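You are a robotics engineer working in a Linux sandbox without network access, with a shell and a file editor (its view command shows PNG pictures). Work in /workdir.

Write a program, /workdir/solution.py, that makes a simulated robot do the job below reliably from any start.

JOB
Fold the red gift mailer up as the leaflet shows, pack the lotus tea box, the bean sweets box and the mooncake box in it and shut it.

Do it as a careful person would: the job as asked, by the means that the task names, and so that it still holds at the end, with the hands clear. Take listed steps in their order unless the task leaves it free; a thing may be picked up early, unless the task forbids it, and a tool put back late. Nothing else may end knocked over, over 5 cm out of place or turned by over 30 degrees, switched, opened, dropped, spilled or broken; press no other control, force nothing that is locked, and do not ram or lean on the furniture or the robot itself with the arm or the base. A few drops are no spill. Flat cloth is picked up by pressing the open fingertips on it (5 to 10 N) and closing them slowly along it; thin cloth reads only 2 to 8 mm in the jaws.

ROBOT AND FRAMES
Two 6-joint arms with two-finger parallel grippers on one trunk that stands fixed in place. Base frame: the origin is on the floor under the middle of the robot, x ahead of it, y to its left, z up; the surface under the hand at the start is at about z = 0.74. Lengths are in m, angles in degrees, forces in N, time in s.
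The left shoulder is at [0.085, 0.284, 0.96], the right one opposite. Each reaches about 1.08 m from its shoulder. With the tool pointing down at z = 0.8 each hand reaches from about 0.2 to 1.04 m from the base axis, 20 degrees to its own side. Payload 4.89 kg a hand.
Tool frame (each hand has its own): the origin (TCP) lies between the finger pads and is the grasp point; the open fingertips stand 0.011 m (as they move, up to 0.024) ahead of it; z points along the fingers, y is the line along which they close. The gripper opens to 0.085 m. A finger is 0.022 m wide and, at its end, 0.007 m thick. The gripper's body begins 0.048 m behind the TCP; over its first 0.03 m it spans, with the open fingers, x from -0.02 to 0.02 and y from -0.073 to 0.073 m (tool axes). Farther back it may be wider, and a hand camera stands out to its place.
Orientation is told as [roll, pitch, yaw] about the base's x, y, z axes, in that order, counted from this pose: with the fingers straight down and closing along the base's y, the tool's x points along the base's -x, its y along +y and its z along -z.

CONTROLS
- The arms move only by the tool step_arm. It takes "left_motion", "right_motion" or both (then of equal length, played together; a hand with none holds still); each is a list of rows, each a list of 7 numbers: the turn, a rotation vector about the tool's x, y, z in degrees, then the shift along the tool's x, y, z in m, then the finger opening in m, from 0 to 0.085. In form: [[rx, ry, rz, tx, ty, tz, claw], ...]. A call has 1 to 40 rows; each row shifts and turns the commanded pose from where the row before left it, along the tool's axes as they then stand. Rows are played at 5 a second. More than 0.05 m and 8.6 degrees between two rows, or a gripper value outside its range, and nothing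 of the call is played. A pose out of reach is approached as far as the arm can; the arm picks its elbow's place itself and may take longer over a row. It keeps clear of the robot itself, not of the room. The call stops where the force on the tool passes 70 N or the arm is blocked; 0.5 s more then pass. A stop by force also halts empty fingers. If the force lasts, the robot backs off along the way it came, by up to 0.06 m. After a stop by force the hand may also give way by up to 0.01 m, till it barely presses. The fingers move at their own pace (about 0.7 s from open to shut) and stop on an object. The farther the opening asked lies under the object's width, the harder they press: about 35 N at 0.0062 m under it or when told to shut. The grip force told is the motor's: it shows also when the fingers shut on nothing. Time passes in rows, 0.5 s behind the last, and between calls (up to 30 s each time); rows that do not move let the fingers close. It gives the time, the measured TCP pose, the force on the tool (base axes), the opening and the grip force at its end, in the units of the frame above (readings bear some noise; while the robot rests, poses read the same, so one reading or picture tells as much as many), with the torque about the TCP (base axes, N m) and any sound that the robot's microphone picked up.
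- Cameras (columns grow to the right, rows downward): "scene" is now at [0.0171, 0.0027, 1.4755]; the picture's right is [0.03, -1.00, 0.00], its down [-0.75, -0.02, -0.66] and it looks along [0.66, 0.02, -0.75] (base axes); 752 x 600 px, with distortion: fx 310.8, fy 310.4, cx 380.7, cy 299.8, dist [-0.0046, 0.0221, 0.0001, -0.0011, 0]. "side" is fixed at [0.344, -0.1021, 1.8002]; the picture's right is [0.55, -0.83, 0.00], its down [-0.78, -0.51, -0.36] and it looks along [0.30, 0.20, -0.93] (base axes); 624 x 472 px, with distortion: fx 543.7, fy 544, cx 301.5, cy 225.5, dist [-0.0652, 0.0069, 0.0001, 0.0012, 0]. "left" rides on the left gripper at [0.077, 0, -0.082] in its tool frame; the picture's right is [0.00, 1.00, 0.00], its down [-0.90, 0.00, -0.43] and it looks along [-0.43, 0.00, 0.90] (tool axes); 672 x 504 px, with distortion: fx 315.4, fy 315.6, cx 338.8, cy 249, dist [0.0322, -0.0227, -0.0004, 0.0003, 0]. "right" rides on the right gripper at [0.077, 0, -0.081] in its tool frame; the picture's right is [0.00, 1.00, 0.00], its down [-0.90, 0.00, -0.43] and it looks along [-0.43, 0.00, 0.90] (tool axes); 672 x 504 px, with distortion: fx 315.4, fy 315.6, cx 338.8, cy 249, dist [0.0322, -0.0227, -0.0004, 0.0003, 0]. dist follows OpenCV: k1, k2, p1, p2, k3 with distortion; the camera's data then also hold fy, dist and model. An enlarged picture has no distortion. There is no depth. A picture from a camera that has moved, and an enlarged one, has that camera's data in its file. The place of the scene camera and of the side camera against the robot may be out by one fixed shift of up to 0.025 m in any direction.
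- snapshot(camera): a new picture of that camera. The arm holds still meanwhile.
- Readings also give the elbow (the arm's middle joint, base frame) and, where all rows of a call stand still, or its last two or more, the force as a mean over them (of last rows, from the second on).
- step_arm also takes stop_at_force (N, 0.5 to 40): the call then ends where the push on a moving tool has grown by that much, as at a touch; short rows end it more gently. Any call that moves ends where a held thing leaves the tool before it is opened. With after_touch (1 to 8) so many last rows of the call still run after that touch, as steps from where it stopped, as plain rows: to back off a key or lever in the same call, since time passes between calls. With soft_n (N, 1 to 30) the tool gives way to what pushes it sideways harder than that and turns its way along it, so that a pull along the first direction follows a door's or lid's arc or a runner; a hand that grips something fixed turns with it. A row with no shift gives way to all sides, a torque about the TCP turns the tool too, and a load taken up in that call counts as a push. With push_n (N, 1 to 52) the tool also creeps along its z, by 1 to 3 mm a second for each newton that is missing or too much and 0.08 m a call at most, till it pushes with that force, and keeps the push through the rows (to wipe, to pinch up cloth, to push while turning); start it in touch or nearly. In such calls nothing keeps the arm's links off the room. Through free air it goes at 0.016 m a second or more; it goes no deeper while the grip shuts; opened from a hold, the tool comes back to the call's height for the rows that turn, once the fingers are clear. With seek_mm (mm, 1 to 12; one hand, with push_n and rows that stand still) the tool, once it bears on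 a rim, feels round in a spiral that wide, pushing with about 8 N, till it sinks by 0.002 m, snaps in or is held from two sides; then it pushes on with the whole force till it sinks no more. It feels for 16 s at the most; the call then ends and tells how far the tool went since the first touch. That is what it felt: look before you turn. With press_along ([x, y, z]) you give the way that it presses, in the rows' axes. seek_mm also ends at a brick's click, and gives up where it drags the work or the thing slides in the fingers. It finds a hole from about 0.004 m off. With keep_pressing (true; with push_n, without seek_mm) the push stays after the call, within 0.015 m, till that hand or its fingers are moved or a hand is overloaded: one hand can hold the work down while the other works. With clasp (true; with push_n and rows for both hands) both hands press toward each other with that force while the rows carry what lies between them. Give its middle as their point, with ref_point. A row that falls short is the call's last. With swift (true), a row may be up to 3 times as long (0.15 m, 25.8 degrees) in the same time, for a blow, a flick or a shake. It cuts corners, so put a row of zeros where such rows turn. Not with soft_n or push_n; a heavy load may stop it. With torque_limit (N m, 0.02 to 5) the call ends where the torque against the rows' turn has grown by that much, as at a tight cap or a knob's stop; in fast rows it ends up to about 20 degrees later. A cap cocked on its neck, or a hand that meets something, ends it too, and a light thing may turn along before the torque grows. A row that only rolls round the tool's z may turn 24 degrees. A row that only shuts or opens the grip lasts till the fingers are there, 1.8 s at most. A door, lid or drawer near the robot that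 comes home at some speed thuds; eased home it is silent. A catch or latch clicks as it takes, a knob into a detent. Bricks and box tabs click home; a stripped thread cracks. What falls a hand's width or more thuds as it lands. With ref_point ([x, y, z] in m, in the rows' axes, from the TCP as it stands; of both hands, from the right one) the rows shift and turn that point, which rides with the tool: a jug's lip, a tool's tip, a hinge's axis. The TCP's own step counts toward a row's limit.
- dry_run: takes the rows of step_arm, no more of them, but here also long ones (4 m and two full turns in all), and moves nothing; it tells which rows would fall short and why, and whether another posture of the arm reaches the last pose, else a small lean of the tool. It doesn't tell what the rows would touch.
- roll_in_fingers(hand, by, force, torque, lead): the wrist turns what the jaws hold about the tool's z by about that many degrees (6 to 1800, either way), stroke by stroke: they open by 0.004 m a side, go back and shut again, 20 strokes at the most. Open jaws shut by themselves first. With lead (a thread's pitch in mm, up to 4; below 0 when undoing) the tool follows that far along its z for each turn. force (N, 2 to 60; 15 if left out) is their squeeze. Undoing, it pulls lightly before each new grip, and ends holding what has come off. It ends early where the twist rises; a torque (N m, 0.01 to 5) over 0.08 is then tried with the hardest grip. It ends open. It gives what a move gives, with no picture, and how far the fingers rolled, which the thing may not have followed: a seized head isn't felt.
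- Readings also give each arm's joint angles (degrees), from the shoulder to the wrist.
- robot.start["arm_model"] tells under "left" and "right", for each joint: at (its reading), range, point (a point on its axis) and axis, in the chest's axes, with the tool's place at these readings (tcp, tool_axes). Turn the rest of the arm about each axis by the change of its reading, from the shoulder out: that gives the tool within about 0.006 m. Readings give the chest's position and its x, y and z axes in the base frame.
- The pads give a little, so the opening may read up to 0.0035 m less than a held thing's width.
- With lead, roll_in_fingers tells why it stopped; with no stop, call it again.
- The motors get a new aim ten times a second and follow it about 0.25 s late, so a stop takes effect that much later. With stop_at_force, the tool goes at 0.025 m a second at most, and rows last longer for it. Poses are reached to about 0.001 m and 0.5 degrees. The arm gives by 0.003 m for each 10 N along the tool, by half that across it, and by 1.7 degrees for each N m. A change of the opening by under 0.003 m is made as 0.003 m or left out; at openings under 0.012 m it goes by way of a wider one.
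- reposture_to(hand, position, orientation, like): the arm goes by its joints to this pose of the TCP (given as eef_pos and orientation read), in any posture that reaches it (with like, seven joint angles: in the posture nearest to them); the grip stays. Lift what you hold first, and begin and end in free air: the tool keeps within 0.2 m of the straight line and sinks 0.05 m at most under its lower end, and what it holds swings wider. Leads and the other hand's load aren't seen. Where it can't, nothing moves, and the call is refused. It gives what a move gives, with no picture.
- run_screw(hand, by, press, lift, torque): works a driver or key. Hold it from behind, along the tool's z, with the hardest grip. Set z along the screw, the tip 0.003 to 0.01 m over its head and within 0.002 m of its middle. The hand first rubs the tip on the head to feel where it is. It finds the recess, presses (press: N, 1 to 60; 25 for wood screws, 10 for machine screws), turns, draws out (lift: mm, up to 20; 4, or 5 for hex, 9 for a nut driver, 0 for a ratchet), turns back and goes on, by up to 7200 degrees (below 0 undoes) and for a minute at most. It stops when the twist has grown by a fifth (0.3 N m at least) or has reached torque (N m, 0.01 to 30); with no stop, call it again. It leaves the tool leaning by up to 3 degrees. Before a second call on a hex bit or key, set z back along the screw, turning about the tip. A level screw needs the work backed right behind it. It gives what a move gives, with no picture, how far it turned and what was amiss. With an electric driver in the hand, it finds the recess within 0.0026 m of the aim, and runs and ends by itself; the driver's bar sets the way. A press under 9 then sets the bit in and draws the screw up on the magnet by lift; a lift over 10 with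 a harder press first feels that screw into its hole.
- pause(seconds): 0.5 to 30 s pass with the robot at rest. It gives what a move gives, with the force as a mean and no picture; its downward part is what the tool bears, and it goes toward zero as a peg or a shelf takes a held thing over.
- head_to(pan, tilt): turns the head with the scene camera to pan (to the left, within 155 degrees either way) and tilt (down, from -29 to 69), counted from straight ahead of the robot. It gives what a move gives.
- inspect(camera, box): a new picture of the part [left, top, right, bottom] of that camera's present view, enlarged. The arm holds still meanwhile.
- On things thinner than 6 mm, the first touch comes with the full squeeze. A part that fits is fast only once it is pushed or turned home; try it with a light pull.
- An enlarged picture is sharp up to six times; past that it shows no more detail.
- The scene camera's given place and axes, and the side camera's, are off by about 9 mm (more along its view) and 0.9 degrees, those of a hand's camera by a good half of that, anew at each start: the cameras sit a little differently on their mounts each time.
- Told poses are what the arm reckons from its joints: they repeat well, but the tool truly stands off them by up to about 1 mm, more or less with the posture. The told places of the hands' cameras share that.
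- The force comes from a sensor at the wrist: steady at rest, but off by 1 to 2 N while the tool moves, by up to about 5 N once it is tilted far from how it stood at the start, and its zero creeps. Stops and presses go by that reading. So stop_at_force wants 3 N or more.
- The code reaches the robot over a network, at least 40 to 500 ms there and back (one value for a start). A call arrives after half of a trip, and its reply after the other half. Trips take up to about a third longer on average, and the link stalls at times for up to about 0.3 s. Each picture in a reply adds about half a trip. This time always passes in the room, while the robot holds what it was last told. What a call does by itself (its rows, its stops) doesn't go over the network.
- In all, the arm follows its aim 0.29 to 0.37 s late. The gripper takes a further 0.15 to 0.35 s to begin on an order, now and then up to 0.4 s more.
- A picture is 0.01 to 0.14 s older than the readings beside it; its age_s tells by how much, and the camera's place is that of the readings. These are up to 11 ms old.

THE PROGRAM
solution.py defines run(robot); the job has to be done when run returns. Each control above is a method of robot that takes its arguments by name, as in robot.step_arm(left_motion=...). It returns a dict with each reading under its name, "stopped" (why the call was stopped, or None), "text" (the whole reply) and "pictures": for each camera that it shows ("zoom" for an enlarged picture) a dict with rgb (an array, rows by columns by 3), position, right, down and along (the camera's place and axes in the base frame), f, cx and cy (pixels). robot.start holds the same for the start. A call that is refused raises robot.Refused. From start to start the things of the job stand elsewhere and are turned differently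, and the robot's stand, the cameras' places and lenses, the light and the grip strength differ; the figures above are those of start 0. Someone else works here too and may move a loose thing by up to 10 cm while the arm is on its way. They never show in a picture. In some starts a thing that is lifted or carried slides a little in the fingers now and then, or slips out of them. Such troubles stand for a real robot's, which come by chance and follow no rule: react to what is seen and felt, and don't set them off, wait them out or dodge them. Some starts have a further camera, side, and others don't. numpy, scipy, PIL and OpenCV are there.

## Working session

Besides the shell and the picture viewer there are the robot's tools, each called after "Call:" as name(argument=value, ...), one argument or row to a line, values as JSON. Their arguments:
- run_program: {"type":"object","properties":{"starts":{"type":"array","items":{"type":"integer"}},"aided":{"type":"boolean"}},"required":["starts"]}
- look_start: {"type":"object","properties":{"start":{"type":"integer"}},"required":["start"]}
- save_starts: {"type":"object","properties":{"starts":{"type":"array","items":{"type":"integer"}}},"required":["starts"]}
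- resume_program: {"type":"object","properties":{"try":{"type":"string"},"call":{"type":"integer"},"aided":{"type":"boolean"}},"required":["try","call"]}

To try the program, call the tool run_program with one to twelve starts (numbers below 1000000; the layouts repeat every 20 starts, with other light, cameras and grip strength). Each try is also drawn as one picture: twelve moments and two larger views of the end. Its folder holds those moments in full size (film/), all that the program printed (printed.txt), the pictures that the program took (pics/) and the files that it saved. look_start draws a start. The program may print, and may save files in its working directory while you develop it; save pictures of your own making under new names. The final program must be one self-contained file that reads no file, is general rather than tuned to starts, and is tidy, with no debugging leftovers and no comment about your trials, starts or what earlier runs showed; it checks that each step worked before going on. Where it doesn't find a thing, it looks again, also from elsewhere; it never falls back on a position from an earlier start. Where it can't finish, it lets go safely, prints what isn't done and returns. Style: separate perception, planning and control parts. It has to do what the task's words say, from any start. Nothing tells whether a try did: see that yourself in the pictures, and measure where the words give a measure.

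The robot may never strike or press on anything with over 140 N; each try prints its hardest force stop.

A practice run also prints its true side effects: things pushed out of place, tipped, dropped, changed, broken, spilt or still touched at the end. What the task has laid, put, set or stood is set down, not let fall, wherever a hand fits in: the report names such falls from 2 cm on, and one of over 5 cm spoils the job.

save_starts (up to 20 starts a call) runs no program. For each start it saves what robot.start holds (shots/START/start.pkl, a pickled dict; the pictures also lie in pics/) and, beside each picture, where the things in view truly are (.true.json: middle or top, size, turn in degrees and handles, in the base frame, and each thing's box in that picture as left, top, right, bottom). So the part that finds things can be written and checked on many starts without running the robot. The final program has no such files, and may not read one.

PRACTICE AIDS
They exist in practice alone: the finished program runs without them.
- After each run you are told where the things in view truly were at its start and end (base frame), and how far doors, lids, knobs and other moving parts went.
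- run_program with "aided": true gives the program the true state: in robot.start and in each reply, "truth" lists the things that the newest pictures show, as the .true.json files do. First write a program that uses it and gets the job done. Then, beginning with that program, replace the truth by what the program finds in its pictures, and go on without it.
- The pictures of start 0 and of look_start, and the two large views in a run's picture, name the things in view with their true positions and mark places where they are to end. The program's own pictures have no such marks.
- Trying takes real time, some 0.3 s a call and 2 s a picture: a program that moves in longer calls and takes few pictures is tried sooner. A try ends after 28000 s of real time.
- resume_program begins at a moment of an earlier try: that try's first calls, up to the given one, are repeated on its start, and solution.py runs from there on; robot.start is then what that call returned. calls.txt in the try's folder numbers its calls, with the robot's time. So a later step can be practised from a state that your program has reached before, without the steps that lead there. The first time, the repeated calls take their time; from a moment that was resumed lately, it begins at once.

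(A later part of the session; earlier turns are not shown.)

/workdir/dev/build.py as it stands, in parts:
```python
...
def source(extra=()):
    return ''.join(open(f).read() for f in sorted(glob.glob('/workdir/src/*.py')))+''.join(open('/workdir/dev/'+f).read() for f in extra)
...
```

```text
truly, at the end (base frame, m): red gift mailer middle [0.581, 0.0, 0.741], turned -88.0 degrees; lotus tea box middle [0.585, -0.047, 0.753], turned 90.0 degrees; red gift mailer inside top [0.585, 0.001, 0.743], turned -88.0 degrees; bean sweets box middle [0.584, 0.053, 0.752], turned -87.0 degrees; mooncake box middle [0.585, 0.005, 0.754], turned 93.0 degrees; red gift mailer left wall top middle [0.578, 0.091, 0.805], turned to 83.1 degrees (shut 90.0, open 0.0); red gift mailer right wall top middle [0.584, -0.09, 0.805], turned to 82.0 degrees (shut 90.0, open 0.0); red gift mailer right front ear middle [0.552, -0.091, 0.772], turned to 89.5 degrees (shut 90.0, open 0.0); red gift mailer left front ear middle [0.547, 0.09, 0.772], turned to 89.5 degrees (shut 90.0, open 0.0); red gift mailer left outer wall middle [0.578, 0.094, 0.773], turned to 89.6 degrees (shut 90.0, open 0.0); red gift mailer right outer wall middle [0.584, -0.093, 0.773], turned to 89.6 degrees (shut 90.0, open 0.0); red gift mailer left lid wing middle [0.58, 0.083, 0.779], turned to 89.6 degrees (shut 90.0, open 0.0); red gift mailer right lid wing middle [0.585, -0.082, 0.779], turned to 89.4 degrees (shut 90.0, open 0.0); red gift mailer left inner wall middle [0.578, 0.087, 0.774], turned to 96.2 degrees (shut 90.0, open 0.0); red gift mailer right inner wall middle [0.584, -0.086, 0.774], turned to 97.3 degrees (shut 90.0, open 0.0); red gift mailer left back ear middle [0.609, 0.091, 0.771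], turned to 89.5 degrees (shut 90.0, open 0.0)
truly, parts that move: red gift mailer left wall top turns from 90 (shut) to 0 (open) degrees: 0 at the start, 0 to 98.7 on the way, 83.1 at the end; red gift mailer left inner wall turns from 90 (shut) to 0 (open) degrees: 0 at the start, 0 to 109.6 on the way, 96.2 at the end; red gift mailer left outer wall turns from 90 (shut) to 0 (open) degrees: -0 at the start, -0 to 90.4 on the way, 89.6 at the end; red gift mailer left front ear turns from 90 (shut) to 0 (open) degrees: -0 at the start, -6.1 to 148.9 on the way, 89.5 at the end; red gift mailer left back ear turns from 90 (shut) to 0 (open) degrees: 0 at the start, -3.1 to 141.8 on the way, 89.5 at the end; red gift mailer right inner wall turns from 90 (shut) to 0 (open) degrees: 0 at the start, 0 to 107.1 on the way, 97.3 at the end; red gift mailer front wall turns from 90 (shut) to 0 (open) degrees: 0 at the start, -4 to 137.8 on the way, 89.4 at the end; red gift mailer right wall top turns from 90 (shut) to 0 (open) degrees: 0 at the start, 0 to 99.1 on the way, 82 at the end
The mailer is folded, packed and shut.

start 103: the program ran to its end; ended at 781 s after 366 calls; force stops 0; side effects: none; picture: runs/031_start103/film.png
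truly, at the start (base frame, m): red gift mailer middle [0.767, -0.093, 0.741], turned 11.0 degrees; lotus tea box middle [0.609, -0.331, 0.75], turned -130.0 degrees; red gift mailer inside top [0.767, -0.089, 0.743], turned 11.0 degrees; bean sweets box middle [0.852, 0.27, 0.749], turned 175.0 degrees; mooncake box middle [0.989, 0.285, 0.751], turned 171.0 degrees; red gift mailer left front ear middle [0.67, -0.2, 0.741], turned to -0.0 degrees (shut 90.0, open 0.0); red gift mailer front wall middle [0.783, -0.18, 0.741], turned to 0.0 degrees (shut 90.0, open 0.0); red gift mailer left wall top middle [0.61, -0.123, 0.741], turned to 0.0 degrees (shut 90.0, open 0.0); red gift mailer left outer wall middle [0.644, -0.116, 0.741], turned to -0.0 degrees (shut 90.0, open 0.0); red gift mailer left inner wall middle [0.576, -0.129, 0.741], turned to 0.0 degrees (shut 90.0, open 0.0); red gift mailer left lid wing middle [0.632, 0.059, 0.741], turned to 0.0 degrees (shut 90.0, open 0.0); red gift mailer tuck flap middle [0.72, 0.159, 0.741], turned to -0.0 degrees (shut 90.0, open 0.0); red gift mailer lid middle [0.735, 0.078, 0.741], turned to -0.0 degrees (shut 90.0, open 0.0); red gift mailer left back ear middle [0.638, -0.029, 0.741], turned to 0.0 degrees (shut 90.0, open 0.0); red gift mailer right front ear middle [0.896, -0.157, 0.741], turned to -0.0 degrees (shut 90.0, open 0.0); red gift mailer back wall middle [0.751, -0.007, 0.741], turned to -0.0 degrees (shut 90.0, open 0.0)
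truly, at the end (base frame, m): red gift mailer middle [0.601, 0.0, 0.741], turned -91.0 degrees; lotus tea box middle [0.602, -0.049, 0.753], turned -92.0 degrees; red gift mailer inside top [0.605, -0.001, 0.743], turned -91.0 degrees; bean sweets box middle [0.605, 0.05, 0.752], turned -90.0 degrees; mooncake box middle [0.602, 0.001, 0.754], turned 180.0 degrees; red gift mailer right wall top middle [0.6, -0.091, 0.805], turned to 82.6 degrees (shut 90.0, open 0.0); red gift mailer left wall top middle [0.602, 0.09, 0.805], turned to 83.3 degrees (shut 90.0, open 0.0); red gift mailer right front ear middle [0.568, -0.09, 0.772], turned to 89.5 degrees (shut 90.0, open 0.0); red gift mailer left front ear middle [0.571, 0.09, 0.772], turned to 89.5 degrees (shut 90.0, open 0.0); red gift mailer right outer wall middle [0.599, -0.094, 0.773], turned to 89.6 degrees (shut 90.0, open 0.0); red gift mailer left outer wall middle [0.603, 0.093, 0.773], turned to 89.6 degrees (shut 90.0, open 0.0); red gift mailer right lid wing middle [0.601, -0.083, 0.779], turned to 89.5 degrees (shut 90.0, open 0.0); red gift mailer right inner wall middle [0.6, -0.087, 0.774], turned to 96.7 degrees (shut 90.0, open 0.0); red gift mailer left lid wing middle [0.603, 0.081, 0.779], turned to 91.0 degrees (shut 90.0, open 0.0); red gift mailer left inner wall middle [0.602, 0.086, 0.774], turned to 96.0 degrees (shut 90.0, open 0.0); red gift mailer right back ear middle [0.63, -0.091, 0.771], turned to 89.5 degrees (shut 90.0, open 0.0)
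truly, parts that move: red gift mailer left front ear turns from 90 (shut) to 0 (open) degrees: -0 at the start, -4.6 to 152.6 on the way, 89.5 at the end; red gift mailer front wall turns from 90 (shut) to 0 (open) degrees: 0 at the start, -3.8 to 137.1 on the way, 89.4 at the end; red gift mailer left wall top turns from 90 (shut) to 0 (open) degrees: 0 at the start, 0 to 99.1 on the way, 83.3 at the end; red gift mailer left outer wall turns from 90 (shut) to 0 (open) degrees: -0 at the start, -0.1 to 90.4 on the way, 89.6 at the end; red gift mailer left inner wall turns from 90 (shut) to 0 (open) degrees: 0 at the start, 0 to 108.1 on the way, 96 at the end; red gift mailer left lid wing turns from 90 (shut) to 0 (open) degrees: 0 at the start, 0 to 155.3 on the way, 91 at the end; red gift mailer tuck flap turns from 90 (shut) to 0 (open) degrees: -0 at the start, -0 to 113.5 on the way, 88.2 at the end; red gift mailer lid turns from 90 (shut) to 0 (open) degrees: -0 at the start, -1.5 to 91.4 on the way, 91.4 at the end
The mailer is folded, packed and shut.

start 104: the program ran to its end; ended at 876 s after 376 calls; force stops 0; side effects: none; picture: runs/031_start104/film.png
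truly, at the start (base frame, m): red gift mailer middle [0.62, 0.093, 0.741], turned 101.0 degrees; lotus tea box middle [0.631, -0.24, 0.75], turned -68.0 degrees; red gift mailer inside top [0.616, 0.092, 0.743], turned 101.0 degrees; bean sweets box middle [0.7, 0.564, 0.749], turned -153.0 degrees; mooncake box middle [0.581, 0.388, 0.751], turned -73.0 degrees; red gift mailer left back ear middle [0.556, -0.036, 0.741], turned to 0.0 degrees (shut 90.0, open 0.0); red gift mailer left outer wall middle [0.643, -0.03, 0.741], turned to -0.0 degrees (shut 90.0, open 0.0); red gift mailer left lid wing middle [0.467, -0.043, 0.741], turned to 0.0 degrees (shut 90.0, open 0.0); red gift mailer left wall top middle [0.649, -0.064, 0.741], turned to 0.0 degrees (shut 90.0, open 0.0); red gift mailer left inner wall middle [0.656, -0.098, 0.741], turned to 0.0 degrees (shut 90.0, open 0.0); red gift mailer back wall middle [0.533, 0.077, 0.741], turned to -0.0 degrees (shut 90.0, open 0.0); red gift mailer lid middle [0.448, 0.061, 0.741], turned to -0.0 degrees (shut 90.0, open 0.0); red gift mailer left front ear middle [0.726, -0.004, 0.741], turned to -0.0 degrees (shut 90.0, open 0.0); red gift mailer right inner wall middle [0.583, 0.284, 0.741], turned to 0.0 degrees (shut 90.0, open 0.0); red gift mailer tuck flap middle [0.367, 0.045, 0.741], turned to -0.0 degrees (shut 90.0, open 0.0); red gift mailer front wall middle [0.706, 0.11, 0.741], turned to 0.0 degrees (shut 90.0, open 0.0)
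truly, at the end (base frame, m): red gift mailer middle [0.577, -0.003, 0.741], turned -93.0 degrees; lotus tea box middle [0.577, -0.052, 0.753], turned -94.0 degrees; red gift mailer inside top [0.581, -0.003, 0.743], turned -93.0 degrees; bean sweets box middle [0.581, 0.046, 0.752], turned -92.0 degrees; mooncake box middle [0.578, -0.002, 0.754], turned -95.0 degrees; red gift mailer right wall top middle [0.573, -0.093, 0.805], turned to 83.0 degrees (shut 90.0, open 0.0); red gift mailer left wall top middle [0.581, 0.087, 0.805], turned to 81.0 degrees (shut 90.0, open 0.0); red gift mailer left front ear middle [0.549, 0.088, 0.772], turned to 89.5 degrees (shut 90.0, open 0.0); red gift mailer right front ear middle [0.541, -0.092, 0.772], turned to 89.5 degrees (shut 90.0, open 0.0); red gift mailer right outer wall middle [0.572, -0.097, 0.773], turned to 89.6 degrees (shut 90.0, open 0.0); red gift mailer left outer wall middle [0.581, 0.09, 0.773], turned to 89.6 degrees (shut 90.0, open 0.0); red gift mailer right lid wing middle [0.574, -0.085, 0.779], turned to 89.3 degrees (shut 90.0, open 0.0); red gift mailer left lid wing middle [0.582, 0.078, 0.779], turned to 91.2 degrees (shut 90.0, open 0.0); red gift mailer right inner wall middle [0.573, -0.089, 0.774], turned to 96.3 degrees (shut 90.0, open 0.0); red gift mailer left inner wall middle [0.581, 0.083, 0.775], turned to 98.3 degrees (shut 90.0, open 0.0); red gift mailer right back ear middle [0.603, -0.095, 0.771], turned to 89.5 degrees (shut 90.0, open 0.0)
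truly, parts that move: red gift mailer left back ear turns from 90 (shut) to 0 (open) degrees: 0 at the start, -2.9 to 143.5 on the way, 89.5 at the end; red gift mailer left outer wall turns from 90 (shut) to 0 (open) degrees: -0 at the start, -0 to 90.4 on the way, 89.6 at the end; red gift mailer left lid wing turns from 90 (shut) to 0 (open) degrees: 0 at the start, 0 to 156 on the way, 91.2 at the end; red gift mailer left wall top turns from 90 (shut) to 0 (open) degrees: 0 at the start, 0 to 98.9 on the way, 81 at the end; red gift mailer left inner wall turns from 90 (shut) to 0 (open) degrees: 0 at the start, 0 to 108.4 on the way, 98.3 at the end; red gift mailer back wall turns from 90 (shut) to 0 (open) degrees: -0 at the start, -0 to 91.2 on the way, 91 at the end; red gift mailer lid turns from 90 (shut) to 0 (open) degrees: -0 at the start, -2.6 to 91.4 on the way, 91.4 at the end; red gift mailer left front ear turns from 90 (shut) to 0 (open) degrees: -0 at the start, -6.9 to 151.6 on the way, 89.5 at the end
The mailer is folded, packed and shut.

start 105: the program ran to its end; ended at 639 s after 369 calls; force stops 1, the hardest at 70 N; side effects: gift cake was dropped, not set down; mooncake box was let fall 8 cm into its place; picture: runs/031_start105/film.png
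truly, at the start (base frame, m): red gift mailer middle [0.479, 0.139, 0.741], turned 149.0 degrees; lotus tea box middle [0.531, -0.168, 0.75], turned 88.0 degrees; red gift mailer inside top [0.477, 0.136, 0.743], turned 149.0 degrees; bean sweets box middle [0.558, 0.343, 0.749], turned 70.0 degrees; mooncake box middle [0.422, 0.356, 0.751], turned 38.0 degrees; red gift mailer left lid wing middle [0.481, -0.065, 0.741], turned to 0.0 degrees (shut 90.0, open 0.0); red gift mailer left back ear middle [0.534, 0.006, 0.741], turned to 0.0 degrees (shut 90.0, open 0.0); red gift mailer left inner wall middle [0.646, 0.041, 0.741], turned to 0.0 degrees (shut 90.0, open 0.0); red gift mailer left wall top middle [0.617, 0.058, 0.741], turned to 0.0 degrees (shut 90.0, open 0.0); red gift mailer left outer wall middle [0.587, 0.076, 0.741], turned to -0.0 degrees (shut 90.0, open 0.0); red gift mailer lid middle [0.39, -0.011, 0.741], turned to -0.0 degrees (shut 90.0, open 0.0); red gift mailer right front ear middle [0.424, 0.272, 0.741], turned to -0.0 degrees (shut 90.0, open 0.0); red gift mailer front wall middle [0.524, 0.215, 0.741], turned to 0.0 degrees (shut 90.0, open 0.0); red gift mailer back wall middle [0.434, 0.063, 0.741], turned to -0.0 degrees (shut 90.0, open 0.0); red gift mailer tuck flap middle [0.348, -0.082, 0.741], turned to -0.0 degrees (shut 90.0, open 0.0); red gift mailer left front ear middle [0.622, 0.156, 0.741], turned to -0.0 degrees (shut 90.0, open 0.0)
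truly, at the end (base frame, m): red gift mailer middle [0.604, 0.015, 0.828], turned -83.0 degrees; lotus tea box middle [0.602, 0.034, 0.811], turned 97.0 degrees; red gift mailer inside top [0.608, 0.017, 0.829], turned -83.0 degrees; bean sweets box middle [0.601, 0.048, 0.771], turned 97.0 degrees; mooncake box middle [0.585, 0.133, 0.751], turned 95.0 degrees; red gift mailer tuck flap middle [0.638, 0.209, 0.898], turned to 1.3 degrees (shut 90.0, open 0.0); red gift mailer right lid wing middle [0.652, 0.096, 0.968], turned to 0.0 degrees (shut 90.0, open 0.0); red gift mailer lid middle [0.648, 0.132, 0.869], turned to -0.3 degrees (shut 90.0, open 0.0); red gift mailer right wall top middle [0.601, 0.043, 0.935], turned to 83.8 degrees (shut 90.0, open 0.0); red gift mailer right front ear middle [0.573, 0.008, 0.923], turned to 89.5 degrees (shut 90.0, open 0.0); red gift mailer right inner wall middle [0.604, 0.016, 0.921], turned to 95.5 degrees (shut 90.0, open 0.0); red gift mailer right outer wall middle [0.604, 0.012, 0.927], turned to 89.6 degrees (shut 90.0, open 0.0); red gift mailer right back ear middle [0.636, 0.016, 0.923], turned to 89.5 degrees (shut 90.0, open 0.0); red gift mailer front wall middle [0.544, 0.037, 0.839], turned to 89.4 degrees (shut 90.0, open 0.0); red gift mailer back wall middle [0.657, 0.052, 0.839], turned to 89.4 degrees (shut 90.0, open 0.0); red gift mailer left lid wing middle [0.642, 0.169, 0.771], turned to 1.3 degrees (shut 90.0, open 0.0)
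truly, parts that move: red gift mailer left lid wing turns from 90 (shut) to 0 (open) degrees: 0 at the start, 0 to 1.3 on the way, 1.3 at the end; red gift mailer left back ear turns from 90 (shut) to 0 (open) degrees: 0 at the start, -3.1 to 142.3 on the way, 89.5 at the end; red gift mailer left inner wall turns from 90 (shut) to 0 (open) degrees: 0 at the start, 0 to 108 on the way, 90.2 at the end; red gift mailer left wall top turns from 90 (shut) to 0 (open) degrees: 0 at the start, 0 to 99.1 on the way, 90.2 at the end; red gift mailer left outer wall turns from 90 (shut) to 0 (open) degrees: -0 at the start, -0 to 90.4 on the way, 89.6 at the end; red gift mailer lid turns from 90 (shut) to 0 (open) degrees: -0 at the start, -0.5 to 13.3 on the way, -0.3 at the end; red gift mailer right front ear turns from 90 (shut) to 0 (open) degrees: -0 at the start, -5.7 to 149 on the way, 89.5 at the end; red gift mailer front wall turns from 90 (shut) to 0 (open) degrees: 0 at the start, -4.1 to 137.7 on the way, 89.4 at the end
Could not fold up the back wall: a move was cut short: stopped in row 16 (left hand): the force on the tool passed its limit at 70 N (the readings are from after the stop); the commanded pose is now the measured one
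The mooncake box slipped out of the fingers.
The mooncake box slipped out of the fingers.
Could not pack the mooncake box: the mooncake box cannot be grasped
Stopped: the mailer cannot be made out
Not done: pack the mooncake box, fold in the left wing, fold in the right wing, fold in the tuck flap, shut the lid

start 106: the program ran to its end; ended at 714 s after 378 calls; force stops 0; side effects: none; picture: runs/031_start106/film.png
truly, at the start (base frame, m): red gift mailer middle [0.651, 0.149, 0.741], turned -30.0 degrees; lotus tea box middle [0.636, -0.16, 0.75], turned 8.0 degrees; red gift mailer inside top [0.653, 0.152, 0.743], turned -30.0 degrees; bean sweets box middle [0.749, 0.554, 0.749], turned -145.0 degrees; mooncake box middle [0.603, 0.485, 0.751], turned 74.0 degrees; red gift mailer front wall middle [0.607, 0.073, 0.741], turned to 0.0 degrees (shut 90.0, open 0.0); red gift mailer left back ear middle [0.595, 0.281, 0.741], turned to 0.0 degrees (shut 90.0, open 0.0); red gift mailer left inner wall middle [0.483, 0.245, 0.741], turned to 0.0 degrees (shut 90.0, open 0.0); red gift mailer left lid wing middle [0.647, 0.353, 0.741], turned to 0.0 degrees (shut 90.0, open 0.0); red gift mailer right front ear middle [0.708, 0.016, 0.741], turned to -0.0 degrees (shut 90.0, open 0.0); red gift mailer left wall top middle [0.512, 0.228, 0.741], turned to 0.0 degrees (shut 90.0, open 0.0); red gift mailer left front ear middle [0.508, 0.131, 0.741], turned to -0.0 degrees (shut 90.0, open 0.0); red gift mailer left outer wall middle [0.543, 0.211, 0.741], turned to -0.0 degrees (shut 90.0, open 0.0); red gift mailer right outer wall middle [0.759, 0.086, 0.741], turned to -0.0 degrees (shut 90.0, open 0.0); red gift mailer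 right wall top middle [0.79, 0.069, 0.741], turned to 0.0 degrees (shut 90.0, open 0.0); red gift mailer lid middle [0.738, 0.3, 0.741], turned to -0.0 degrees (shut 90.0, open 0.0)
truly, at the end (base frame, m): red gift mailer middle [0.582, -0.001, 0.741], turned -92.0 degrees; lotus tea box middle [0.582, -0.051, 0.753], turned -94.0 degrees; red gift mailer inside top [0.586, -0.001, 0.743], turned -92.0 degrees; bean sweets box middle [0.589, 0.05, 0.752], turned -92.0 degrees; mooncake box middle [0.586, 0.002, 0.754], turned 87.0 degrees; red gift mailer right wall top middle [0.579, -0.091, 0.805], turned to 83.4 degrees (shut 90.0, open 0.0); red gift mailer left wall top middle [0.586, 0.089, 0.805], turned to 82.4 degrees (shut 90.0, open 0.0); red gift mailer left front ear middle [0.554, 0.091, 0.772], turned to 89.5 degrees (shut 90.0, open 0.0); red gift mailer right front ear middle [0.547, -0.09, 0.772], turned to 89.5 degrees (shut 90.0, open 0.0); red gift mailer right outer wall middle [0.579, -0.094, 0.773], turned to 89.6 degrees (shut 90.0, open 0.0); red gift mailer left outer wall middle [0.586, 0.093, 0.773], turned to 89.6 degrees (shut 90.0, open 0.0); red gift mailer right lid wing middle [0.58, -0.083, 0.779], turned to 89.1 degrees (shut 90.0, open 0.0); red gift mailer left lid wing middle [0.587, 0.081, 0.779], turned to 90.7 degrees (shut 90.0, open 0.0); red gift mailer left inner wall middle [0.586, 0.086, 0.774], turned to 96.9 degrees (shut 90.0, open 0.0); red gift mailer right inner wall middle [0.579, -0.087, 0.774], turned to 95.9 degrees (shut 90.0, open 0.0); red gift mailer right back ear middle [0.61, -0.092, 0.771], turned to 89.5 degrees (shut 90.0, open 0.0)
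truly, parts that move: red gift mailer front wall turns from 90 (shut) to 0 (open) degrees: 0 at the start, -4.1 to 137.5 on the way, 89.4 at the end; red gift mailer left back ear turns from 90 (shut) to 0 (open) degrees: 0 at the start, -3.1 to 141.3 on the way, 89.5 at the end; red gift mailer left inner wall turns from 90 (shut) to 0 (open) degrees: 0 at the start, 0 to 107.9 on the way, 96.9 at the end; red gift mailer left lid wing turns from 90 (shut) to 0 (open) degrees: 0 at the start, 0 to 156 on the way, 90.7 at the end; red gift mailer right front ear turns from 90 (shut) to 0 (open) degrees: -0 at the start, -5.5 to 148.6 on the way, 89.5 at the end; red gift mailer left wall top turns from 90 (shut) to 0 (open) degrees: 0 at the start, 0 to 99 on the way, 82.4 at the end; red gift mailer left front ear turns from 90 (shut) to 0 (open) degrees: -0 at the start, -5.5 to 148.1 on the way, 89.5 at the end; red gift mailer left outer wall turns from 90 (shut) to 0 (open) degrees: -0 at the start, -0 to 90.4 on the way, 89.6 at the end
The bean sweets box slipped out of the fingers.
The mailer is folded, packed and shut.

start 107: the program ran to its end; ended at 783 s after 343 calls; force stops 0; side effects: none; picture: runs/031_start107/film.png
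truly, at the start (base frame, m): red gift mailer middle [0.576, 0.024, 0.741], turned -36.0 degrees; lotus tea box middle [0.538, -0.237, 0.75], turned -128.0 degrees; red gift mailer inside top [0.578, 0.027, 0.743], turned -36.0 degrees; bean sweets box middle [0.803, 0.432, 0.749], turned 106.0 degrees; mooncake box middle [0.582, 0.359, 0.751], turned 10.0 degrees; red gift mailer right front ear middle [0.618, -0.114, 0.741], turned to -0.0 degrees (shut 90.0, open 0.0); red gift mailer right outer wall middle [0.677, -0.05, 0.741], turned to -0.0 degrees (shut 90.0, open 0.0); red gift mailer right wall top middle [0.705, -0.07, 0.741], turned to 0.0 degrees (shut 90.0, open 0.0); red gift mailer right inner wall middle [0.733, -0.09, 0.741], turned to 0.0 degrees (shut 90.0, open 0.0); red gift mailer front wall middle [0.524, -0.047, 0.741], turned to 0.0 degrees (shut 90.0, open 0.0); red gift mailer right back ear middle [0.72, 0.026, 0.741], turned to 0.0 degrees (shut 90.0, open 0.0); red gift mailer back wall middle [0.628, 0.095, 0.741], turned to -0.0 degrees (shut 90.0, open 0.0); red gift mailer left lid wing middle [0.594, 0.227, 0.741], turned to 0.0 degrees (shut 90.0, open 0.0); red gift mailer left front ear middle [0.432, 0.021, 0.741], turned to -0.0 degrees (shut 90.0, open 0.0); red gift mailer right lid wing middle [0.764, 0.103, 0.741], turned to 0.0 degrees (shut 90.0, open 0.0); red gift mailer tuck flap middle [0.727, 0.232, 0.741], turned to -0.0 degrees (shut 90.0, open 0.0)
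truly, at the end (base frame, m): red gift mailer middle [0.582, -0.004, 0.741], turned -90.0 degrees; lotus tea box middle [0.584, -0.053, 0.753], turned -91.0 degrees; red gift mailer inside top [0.586, -0.004, 0.743], turned -90.0 degrees; bean sweets box middle [0.584, 0.047, 0.752], turned 91.0 degrees; mooncake box middle [0.585, -0.002, 0.754], turned 0.0 degrees; red gift mailer right wall top middle [0.582, -0.094, 0.805], turned to 84.4 degrees (shut 90.0, open 0.0); red gift mailer left wall top middle [0.582, 0.086, 0.805], turned to 81.9 degrees (shut 90.0, open 0.0); red gift mailer right front ear middle [0.551, -0.095, 0.772], turned to 89.5 degrees (shut 90.0, open 0.0); red gift mailer left front ear middle [0.55, 0.086, 0.772], turned to 89.5 degrees (shut 90.0, open 0.0); red gift mailer right outer wall middle [0.582, -0.098, 0.773], turned to 89.6 degrees (shut 90.0, open 0.0); red gift mailer left outer wall middle [0.582, 0.089, 0.773], turned to 89.6 degrees (shut 90.0, open 0.0); red gift mailer right lid wing middle [0.584, -0.086, 0.779], turned to 90.0 degrees (shut 90.0, open 0.0); red gift mailer left lid wing middle [0.583, 0.078, 0.779], turned to 89.2 degrees (shut 90.0, open 0.0); red gift mailer right inner wall middle [0.582, -0.091, 0.774], turned to 94.9 degrees (shut 90.0, open 0.0); red gift mailer left inner wall middle [0.582, 0.082, 0.774], turned to 97.4 degrees (shut 90.0, open 0.0); red gift mailer left back ear middle [0.612, 0.086, 0.771], turned to 89.5 degrees (shut 90.0, open 0.0)
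truly, parts that move: red gift mailer right front ear turns from 90 (shut) to 0 (open) degrees: -0 at the start, -4.7 to 149.5 on the way, 89.5 at the end; red gift mailer right outer wall turns from 90 (shut) to 0 (open) degrees: -0 at the start, -0 to 90.4 on the way, 89.6 at the end; red gift mailer right wall top turns from 90 (shut) to 0 (open) degrees: 0 at the start, 0 to 99.5 on the way, 84.4 at the end; red gift mailer right inner wall turns from 90 (shut) to 0 (open) degrees: 0 at the start, 0 to 99.4 on the way, 94.9 at the end; red gift mailer front wall turns from 90 (shut) to 0 (open) degrees: 0 at the start, -4.1 to 137.1 on the way, 89.4 at the end; red gift mailer right back ear turns from 90 (shut) to 0 (open) degrees: 0 at the start, -1.2 to 142 on the way, 89.5 at the end; red gift mailer back wall turns from 90 (shut) to 0 (open) degrees: -0 at the start, -0 to 91.2 on the way, 90.9 at the end; red gift mailer left lid wing turns from 90 (shut) to 0 (open) degrees: 0 at the start, 0 to 155.7 on the way, 89.2 at the end
The mailer is folded, packed and shut.

start 108: the program ran to its end; ended at 692 s after 364 calls; force stops 0; side effects: none; picture: runs/031_start108/film.png
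truly, at the start (base frame, m): red gift mailer middle [0.548, 0.038, 0.741], turned -95.0 degrees; lotus tea box middle [0.397, -0.178, 0.75], turned 135.0 degrees; red gift mailer inside top [0.552, 0.037, 0.743], turned -95.0 degrees; bean sweets box middle [0.649, 0.403, 0.749], turned 139.0 degrees; mooncake box middle [0.668, 0.251, 0.751], turned -30.0 degrees; red gift mailer right inner wall middle [0.53, -0.156, 0.741], turned to 0.0 degrees (shut 90.0, open 0.0); red gift mailer right wall top middle [0.534, -0.121, 0.741], turned to 0.0 degrees (shut 90.0, open 0.0); red gift mailer right outer wall middle [0.537, -0.087, 0.741], turned to -0.0 degrees (shut 90.0, open 0.0); red gift mailer right back ear middle [0.624, -0.085, 0.741], turned to 0.0 degrees (shut 90.0, open 0.0); red gift mailer right front ear middle [0.451, -0.069, 0.741], turned to -0.0 degrees (shut 90.0, open 0.0); red gift mailer left inner wall middle [0.566, 0.231, 0.741], turned to 0.0 degrees (shut 90.0, open 0.0); red gift mailer right lid wing middle [0.713, -0.083, 0.741], turned to 0.0 degrees (shut 90.0, open 0.0); red gift mailer back wall middle [0.636, 0.03, 0.741], turned to -0.0 degrees (shut 90.0, open 0.0); red gift mailer front wall middle [0.461, 0.046, 0.741], turned to 0.0 degrees (shut 90.0, open 0.0); red gift mailer left wall top middle [0.563, 0.197, 0.741], turned to 0.0 degrees (shut 90.0, open 0.0); red gift mailer lid middle [0.722, 0.022, 0.741], turned to -0.0 degrees (shut 90.0, open 0.0)
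truly, at the end (base frame, m): red gift mailer middle [0.593, -0.001, 0.741], turned -90.0 degrees; lotus tea box middle [0.596, -0.051, 0.753], turned 89.0 degrees; red gift mailer inside top [0.597, -0.001, 0.743], turned -90.0 degrees; bean sweets box middle [0.596, 0.051, 0.752], turned 91.0 degrees; mooncake box middle [0.596, 0.001, 0.754], turned 0.0 degrees; red gift mailer left wall top middle [0.593, 0.089, 0.805], turned to 81.8 degrees (shut 90.0, open 0.0); red gift mailer right wall top middle [0.593, -0.092, 0.805], turned to 84.1 degrees (shut 90.0, open 0.0); red gift mailer left front ear middle [0.561, 0.089, 0.772], turned to 89.5 degrees (shut 90.0, open 0.0); red gift mailer right front ear middle [0.561, -0.092, 0.772], turned to 89.5 degrees (shut 90.0, open 0.0); red gift mailer left outer wall middle [0.593, 0.092, 0.773], turned to 89.6 degrees (shut 90.0, open 0.0); red gift mailer right outer wall middle [0.593, -0.095, 0.773], turned to 89.6 degrees (shut 90.0, open 0.0); red gift mailer left lid wing middle [0.594, 0.081, 0.779], turned to 89.2 degrees (shut 90.0, open 0.0); red gift mailer right lid wing middle [0.594, -0.084, 0.779], turned to 89.1 degrees (shut 90.0, open 0.0); red gift mailer left inner wall middle [0.593, 0.085, 0.774], turned to 97.4 degrees (shut 90.0, open 0.0); red gift mailer right inner wall middle [0.593, -0.088, 0.774], turned to 95.2 degrees (shut 90.0, open 0.0); red gift mailer left back ear middle [0.624, 0.089, 0.771], turned to 89.5 degrees (shut 90.0, open 0.0)
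truly, parts that move: red gift mailer right inner wall turns from 90 (shut) to 0 (open) degrees: 0 at the start, 0 to 99.5 on the way, 95.2 at the end; red gift mailer right wall top turns from 90 (shut) to 0 (open) degrees: 0 at the start, 0 to 99.2 on the way, 84.1 at the end; red gift mailer right outer wall turns from 90 (shut) to 0 (open) degrees: -0 at the start, -0 to 90.4 on the way, 89.6 at the end; red gift mailer right back ear turns from 90 (shut) to 0 (open) degrees: 0 at the start, -1.2 to 144 on the way, 89.5 at the end; red gift mailer right front ear turns from 90 (shut) to 0 (open) degrees: -0 at the start, -4.2 to 146.6 on the way, 89.5 at the end; red gift mailer left inner wall turns from 90 (shut) to 0 (open) degrees: 0 at the start, 0 to 109.3 on the way, 97.4 at the end; red gift mailer right lid wing turns from 90 (shut) to 0 (open) degrees: 0 at the start, 0 to 151.7 on the way, 89.1 at the end; red gift mailer back wall turns from 90 (shut) to 0 (open) degrees: -0 at the start, -0 to 91.2 on the way, 91 at the end
The mailer is folded, packed and shut.

start 109: the program ran to its end; ended at 769 s after 359 calls; force stops 0; side effects: none; picture: runs/031_start109/film.png
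truly, at the start (base frame, m): red gift mailer middle [0.578, -0.108, 0.741], turned -71.0 degrees; lotus tea box middle [0.623, -0.437, 0.75], turned -76.0 degrees; red gift mailer inside top [0.582, -0.107, 0.743], turned -71.0 degrees; bean sweets box middle [0.78, 0.144, 0.749], turned -135.0 degrees; mooncake box middle [0.586, 0.177, 0.751], turned 30.0 degrees; red gift mailer right inner wall middle [0.64, -0.292, 0.741], turned to 0.0 degrees (shut 90.0, open 0.0); red gift mailer right wall top middle [0.629, -0.26, 0.741], turned to 0.0 degrees (shut 90.0, open 0.0); red gift mailer left inner wall middle [0.516, 0.076, 0.741], turned to 0.0 degrees (shut 90.0, open 0.0); red gift mailer left wall top middle [0.527, 0.043, 0.741], turned to 0.0 degrees (shut 90.0, open 0.0); red gift mailer right outer wall middle [0.618, -0.227, 0.741], turned to -0.0 degrees (shut 90.0, open 0.0); red gift mailer left outer wall middle [0.538, 0.01, 0.741], turned to -0.0 degrees (shut 90.0, open 0.0); red gift mailer left back ear middle [0.623, 0.028, 0.741], turned to 0.0 degrees (shut 90.0, open 0.0); red gift mailer right back ear middle [0.697, -0.189, 0.741], turned to 0.0 degrees (shut 90.0, open 0.0); red gift mailer right front ear middle [0.533, -0.245, 0.741], turned to -0.0 degrees (shut 90.0, open 0.0); red gift mailer left front ear middle [0.459, -0.027, 0.741], turned to -0.0 degrees (shut 90.0, open 0.0); red gift mailer left lid wing middle [0.71, 0.048, 0.741], turned to 0.0 degrees (shut 90.0, open 0.0)
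truly, at the end (base frame, m): red gift mailer middle [0.579, -0.002, 0.741], turned -92.0 degrees; lotus tea box middle [0.582, -0.052, 0.753], turned -93.0 degrees; red gift mailer inside top [0.583, -0.002, 0.743], turned -92.0 degrees; bean sweets box middle [0.584, 0.047, 0.752], turned -91.0 degrees; red gift mailer right wall top middle [0.577, -0.093, 0.805], turned to 82.8 degrees (shut 90.0, open 0.0); red gift mailer left wall top middle [0.582, 0.088, 0.805], turned to 81.1 degrees (shut 90.0, open 0.0); red gift mailer left front ear middle [0.55, 0.089, 0.772], turned to 89.5 degrees (shut 90.0, open 0.0); red gift mailer right front ear middle [0.545, -0.092, 0.772], turned to 89.5 degrees (shut 90.0, open 0.0); red gift mailer right outer wall middle [0.577, -0.096, 0.773], turned to 89.6 degrees (shut 90.0, open 0.0); red gift mailer left outer wall middle [0.582, 0.091, 0.773], turned to 89.6 degrees (shut 90.0, open 0.0); red gift mailer right lid wing middle [0.578, -0.084, 0.779], turned to 89.7 degrees (shut 90.0, open 0.0); red gift mailer left lid wing middle [0.583, 0.08, 0.779], turned to 89.6 degrees (shut 90.0, open 0.0); red gift mailer right inner wall middle [0.577, -0.089, 0.774], turned to 96.5 degrees (shut 90.0, open 0.0); red gift mailer left inner wall middle [0.582, 0.084, 0.775], turned to 98.2 degrees (shut 90.0, open 0.0); red gift mailer right back ear middle [0.608, -0.093, 0.771], turned to 89.5 degrees (shut 90.0, open 0.0); red gift mailer left back ear middle [0.613, 0.087, 0.771], turned to 89.5 degrees (shut 90.0, open 0.0)
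truly, parts that move: red gift mailer right inner wall turns from 90 (shut) to 0 (open) degrees: 0 at the start, 0 to 108.7 on the way, 96.5 at the end; red gift mailer right wall top turns from 90 (shut) to 0 (open) degrees: 0 at the start, 0 to 98.8 on the way, 82.8 at the end; red gift mailer left inner wall turns from 90 (shut) to 0 (open) degrees: 0 at the start, 0 to 109.1 on the way, 98.2 at the end; red gift mailer left wall top turns from 90 (shut) to 0 (open) degrees: 0 at the start, 0 to 99.4 on the way, 81.1 at the end; red gift mailer right outer wall turns from 90 (shut) to 0 (open) degrees: -0 at the start, -0 to 90.4 on the way, 89.6 at the end; red gift mailer left outer wall turns from 90 (shut) to 0 (open) degrees: -0 at the start, -0 to 90.4 on the way, 89.6 at the end; red gift mailer left back ear turns from 90 (shut) to 0 (open) degrees: 0 at the start, -2.9 to 142.6 on the way, 89.5 at the end; red gift mailer right back ear turns from 90 (shut) to 0 (open) degrees: 0 at the start, -1.2 to 141 on the way, 89.5 at the end
The mailer is folded, packed and shut.

start 110: the program ran to its end; ended at 705 s after 377 calls; force stops 0; side effects: none; picture: runs/031_start110/film.png
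truly, at the start (base frame, m): red gift mailer middle [0.65, -0.084, 0.741], turned 23.0 degrees; lotus tea box middle [0.451, -0.419, 0.75], turned 146.0 degrees; red gift mailer inside top [0.649, -0.08, 0.743], turned 23.0 degrees; bean sweets box middle [0.556, 0.32, 0.749], turned 0.0 degrees; mooncake box middle [0.771, 0.249, 0.751], turned -81.0 degrees; red gift mailer left wall top middle [0.503, -0.147, 0.741], turned to 0.0 degrees (shut 90.0, open 0.0); red gift mailer left front ear middle [0.579, -0.209, 0.741], turned to -0.0 degrees (shut 90.0, open 0.0); red gift mailer left outer wall middle [0.535, -0.133, 0.741], turned to -0.0 degrees (shut 90.0, open 0.0); red gift mailer left inner wall middle [0.472, -0.16, 0.741], turned to 0.0 degrees (shut 90.0, open 0.0); red gift mailer left back ear middle [0.51, -0.05, 0.741], turned to 0.0 degrees (shut 90.0, open 0.0); red gift mailer front wall middle [0.685, -0.164, 0.741], turned to 0.0 degrees (shut 90.0, open 0.0); red gift mailer back wall middle [0.615, -0.003, 0.741], turned to -0.0 degrees (shut 90.0, open 0.0); red gift mailer tuck flap middle [0.549, 0.152, 0.741], turned to -0.0 degrees (shut 90.0, open 0.0); red gift mailer right lid wing middle [0.678, 0.118, 0.741], turned to 0.0 degrees (shut 90.0, open 0.0); red gift mailer left lid wing middle [0.484, 0.035, 0.741], turned to 0.0 degrees (shut 90.0, open 0.0); red gift mailer lid middle [0.581, 0.076, 0.741], turned to -0.0 degrees (shut 90.0, open 0.0)
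truly, at the end (base frame, m): red gift mailer middle [0.588, 0.001, 0.741], turned -88.0 degrees; lotus tea box middle [0.594, -0.047, 0.753], turned 91.0 degrees; red gift mailer inside top [0.592, 0.001, 0.743], turned -88.0 degrees; bean sweets box middle [0.587, 0.053, 0.752], turned 94.0 degrees; mooncake box middle [0.59, 0.004, 0.754], turned -89.0 degrees; red gift mailer left wall top middle [0.585, 0.091, 0.805], turned to 82.5 degrees (shut 90.0, open 0.0); red gift mailer right wall top middle [0.592, -0.089, 0.805], turned to 83.4 degrees (shut 90.0, open 0.0); red gift mailer right front ear middle [0.56, -0.09, 0.772], turned to 89.5 degrees (shut 90.0, open 0.0); red gift mailer left front ear middle [0.553, 0.09, 0.772], turned to 89.5 degrees (shut 90.0, open 0.0); red gift mailer left outer wall middle [0.585, 0.095, 0.773], turned to 89.6 degrees (shut 90.0, open 0.0); red gift mailer right outer wall middle [0.592, -0.092, 0.773], turned to 89.6 degrees (shut 90.0, open 0.0); red gift mailer left lid wing middle [0.586, 0.084, 0.779], turned to 89.1 degrees (shut 90.0, open 0.0); red gift mailer right lid wing middle [0.593, -0.081, 0.779], turned to 89.2 degrees (shut 90.0, open 0.0); red gift mailer left inner wall middle [0.585, 0.088, 0.774], turned to 96.8 degrees (shut 90.0, open 0.0); red gift mailer right inner wall middle [0.592, -0.085, 0.774], turned to 95.9 degrees (shut 90.0, open 0.0); red gift mailer left back ear middle [0.616, 0.092, 0.771], turned to 89.5 degrees (shut 90.0, open 0.0)
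truly, parts that move: red gift mailer left wall top turns from 90 (shut) to 0 (open) degrees: 0 at the start, 0 to 98.8 on the way, 82.5 at the end; red gift mailer left front ear turns from 90 (shut) to 0 (open) degrees: -0 at the start, -5.6 to 150 on the way, 89.5 at the end; red gift mailer left outer wall turns from 90 (shut) to 0 (open) degrees: -0 at the start, -0 to 90.4 on the way, 89.6 at the end; red gift mailer left inner wall turns from 90 (shut) to 0 (open) degrees: 0 at the start, 0 to 108.8 on the way, 96.8 at the end; red gift mailer left back ear turns from 90 (shut) to 0 (open) degrees: 0 at the start, -3 to 141.1 on the way, 89.5 at the end; red gift mailer front wall turns from 90 (shut) to 0 (open) degrees: 0 at the start, -4.1 to 137.6 on the way, 89.4 at the end; red gift mailer back wall turns from 90 (shut) to 0 (open) degrees: -0 at the start, -0 to 91.2 on the way, 91 at the end; red gift mailer tuck flap turns from 90 (shut) to 0 (open) degrees: -0 at the start, -0 to 115.4 on the way, 88.2 at the end
The mailer is folded, packed and shut.

start 111: the program ran to its end; ended at 722 s after 396 calls; force stops 0; side effects: none; picture: runs/031_start111/film.png
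truly, at the start (base frame, m): red gift mailer middle [0.667, -0.017, 0.741], turned 135.0 degrees; lotus tea box middle [0.58, -0.418, 0.75], turned -64.0 degrees; red gift mailer inside top [0.664, -0.02, 0.743], turned 135.0 degrees; bean sweets box middle [0.654, 0.218, 0.749], turned 159.0 degrees; mooncake box middle [0.502, 0.283, 0.751], turned -100.0 degrees; red gift mailer right front ear middle [0.647, 0.125, 0.741], turned to -0.0 degrees (shut 90.0, open 0.0); red gift mailer right inner wall middle [0.529, 0.12, 0.741], turned to 0.0 degrees (shut 90.0, open 0.0); red gift mailer right wall top middle [0.554, 0.096, 0.741], turned to 0.0 degrees (shut 90.0, open 0.0); red gift mailer right outer wall middle [0.578, 0.071, 0.741], turned to -0.0 degrees (shut 90.0, open 0.0); red gift mailer left lid wing middle [0.618, -0.215, 0.741], turned to 0.0 degrees (shut 90.0, open 0.0); red gift mailer front wall middle [0.729, 0.045, 0.741], turned to 0.0 degrees (shut 90.0, open 0.0); red gift mailer left back ear middle [0.687, -0.16, 0.741], turned to 0.0 degrees (shut 90.0, open 0.0); red gift mailer right back ear middle [0.524, 0.003, 0.741], turned to 0.0 degrees (shut 90.0, open 0.0); red gift mailer lid middle [0.543, -0.14, 0.741], turned to -0.0 degrees (shut 90.0, open 0.0); red gift mailer tuck flap middle [0.485, -0.199, 0.741], turned to -0.0 degrees (shut 90.0, open 0.0); red gift mailer left wall top middle [0.78, -0.13, 0.741], turned to 0.0 degrees (shut 90.0, open 0.0)
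truly, at the end (base frame, m): red gift mailer middle [0.585, -0.006, 0.741], turned -93.0 degrees; lotus tea box middle [0.584, -0.056, 0.753], turned -94.0 degrees; red gift mailer inside top [0.589, -0.006, 0.743], turned -93.0 degrees; bean sweets box middle [0.589, 0.046, 0.752], turned 88.0 degrees; mooncake box middle [0.587, -0.004, 0.754], turned -95.0 degrees; red gift mailer right wall top middle [0.581, -0.096, 0.805], turned to 82.2 degrees (shut 90.0, open 0.0); red gift mailer left wall top middle [0.59, 0.084, 0.805], turned to 81.6 degrees (shut 90.0, open 0.0); red gift mailer left front ear middle [0.558, 0.086, 0.772], turned to 89.5 degrees (shut 90.0, open 0.0); red gift mailer right front ear middle [0.549, -0.095, 0.772], turned to 89.5 degrees (shut 90.0, open 0.0); red gift mailer right outer wall middle [0.581, -0.099, 0.773], turned to 89.6 degrees (shut 90.0, open 0.0); red gift mailer right lid wing middle [0.582, -0.088, 0.779], turned to 89.1 degrees (shut 90.0, open 0.0); red gift mailer left outer wall middle [0.59, 0.087, 0.773], turned to 89.6 degrees (shut 90.0, open 0.0); red gift mailer right inner wall middle [0.581, -0.092, 0.774], turned to 97.1 degrees (shut 90.0, open 0.0); red gift mailer left lid wing middle [0.59, 0.076, 0.779], turned to 90.0 degrees (shut 90.0, open 0.0); red gift mailer left inner wall middle [0.589, 0.08, 0.775], turned to 97.7 degrees (shut 90.0, open 0.0); red gift mailer right back ear middle [0.612, -0.097, 0.771], turned to 89.5 degrees (shut 90.0, open 0.0)
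truly, parts that move: red gift mailer right front ear turns from 90 (shut) to 0 (open) degrees: -0 at the start, -5.2 to 147.8 on the way, 89.5 at the end; red gift mailer right inner wall turns from 90 (shut) to 0 (open) degrees: 0 at the start, 0 to 107.7 on the way, 97.1 at the end; red gift mailer right wall top turns from 90 (shut) to 0 (open) degrees: 0 at the start, 0 to 99.2 on the way, 82.2 at the end; red gift mailer right outer wall turns from 90 (shut) to 0 (open) degrees: -0 at the start, -0 to 90.4 on the way, 89.6 at the end; red gift mailer left lid wing turns from 90 (shut) to 0 (open) degrees: 0 at the start, 0 to 154.9 on the way, 90 at the end; red gift mailer front wall turns from 90 (shut) to 0 (open) degrees: 0 at the start, -3.9 to 137.4 on the way, 89.3 at the end; red gift mailer left back ear turns from 90 (shut) to 0 (open) degrees: 0 at the start, -3.2 to 146 on the way, 89.5 at the end; red gift mailer right back ear turns from 90 (shut) to 0 (open) degrees: 0 at the start, -1.2 to 141.5 on the way, 89.5 at the end
The mailer is folded, packed and shut.
```

```bash
cd /workdir; diff <(python3 -c "import sys; sys.path.insert(0,'dev'); import build; sys.stdout.write(build.source())") solution.py && echo same; cp solution.py /tmp/sol_031.py; ls runs/031_start105 runs/031_start105/pics | head -100 | tr '\n' ' '; echo; head -c 600 runs/031_start105/calls.txt; grep -n -i "stop\|left the\|thud" runs/031_start105/calls.txt | cut -c1-260 | head -20
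```

```text
same
runs/031_start105: calls.txt film film.png pics printed.txt solution.py  runs/031_start105/pics: 000_left.json 000_left.png 000_right.json 000_right.png 000_scene.json 000_scene.png 000_side.json 000_side.png 001_scene.json 001_scene.png 003_left.json 003_left.png 004_right.json 004_right.png 007_left.json 007_left.png 008_right.json 008_right.png 010_left.json 010_left.png 011_right.json 011_right.png 014_right.json 014_right.png 028_right.json 028_right.png 030_left.json 030_left.png 044_left.json 044_left.png 047_left.json 047_left.png 048_right.json 048_right.png 050_left.json 050_left.png 051_right.json 051_right.png 062_left.json 062_left.png 063_right.json 063_right.png 072_left.json 072_left.png 073_right.json 073_right.png 082_left.json 082_left.png 083_right.json 083_right.png 092_left.json 092_left.png 093_right.json 093_right.png 102_left.json 102_left.png 103_right.json 103_right.png 122_left.json 122_left.png 123_right.json 123_right.png 136_left.json 136_left.png 137_right.json 137_right.png 145_left.json 145_left.png 146_right.json 146_right.png 162_left.json 162_left.png 163_right.json 163_right.png 179_left.json 179_left.png 180_right.json 180_right.png 225_left.json 225_left.png 226_right.json 226_right.png 271_left.json 271_left.png 272_right.json 272_right.png 274_right.json 274_right.png 287_right.json 287_right.png 289_left.json 
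1 0.2 s snapshot
2 2.3 s step_arm
3 2.5 s snapshot
4 2.7 s snapshot
5 6.2 s step_arm
6 6.4 s snapshot
7 6.6 s snapshot
8 10.7 s step_arm
9 10.8 s snapshot
10 11.1 s snapshot
11 16.1 s step_arm
12 16.2 s snapshot
13 18.5 s step_arm
14 20.4 s step_arm
15 22.6 s step_arm
16 24.2 s step_arm
17 27.2 s step_arm
18 28.4 s step_arm
19 30.0 s step_arm
20 31.8 s step_arm
21 33.2 s step_arm
22 35.6 s step_arm
23 35.7 s snapshot
24 38.3 s step_arm
25 38.5 s snapshot
26 40.8 s step_arm
27 42.8 s step_arm
28 45.0 s step_arm
29 46.8 s step_arm
30 48.8 s step_arm
31 50.0 s step_arm
32 51.6 s step_arm
33 53.4 
```

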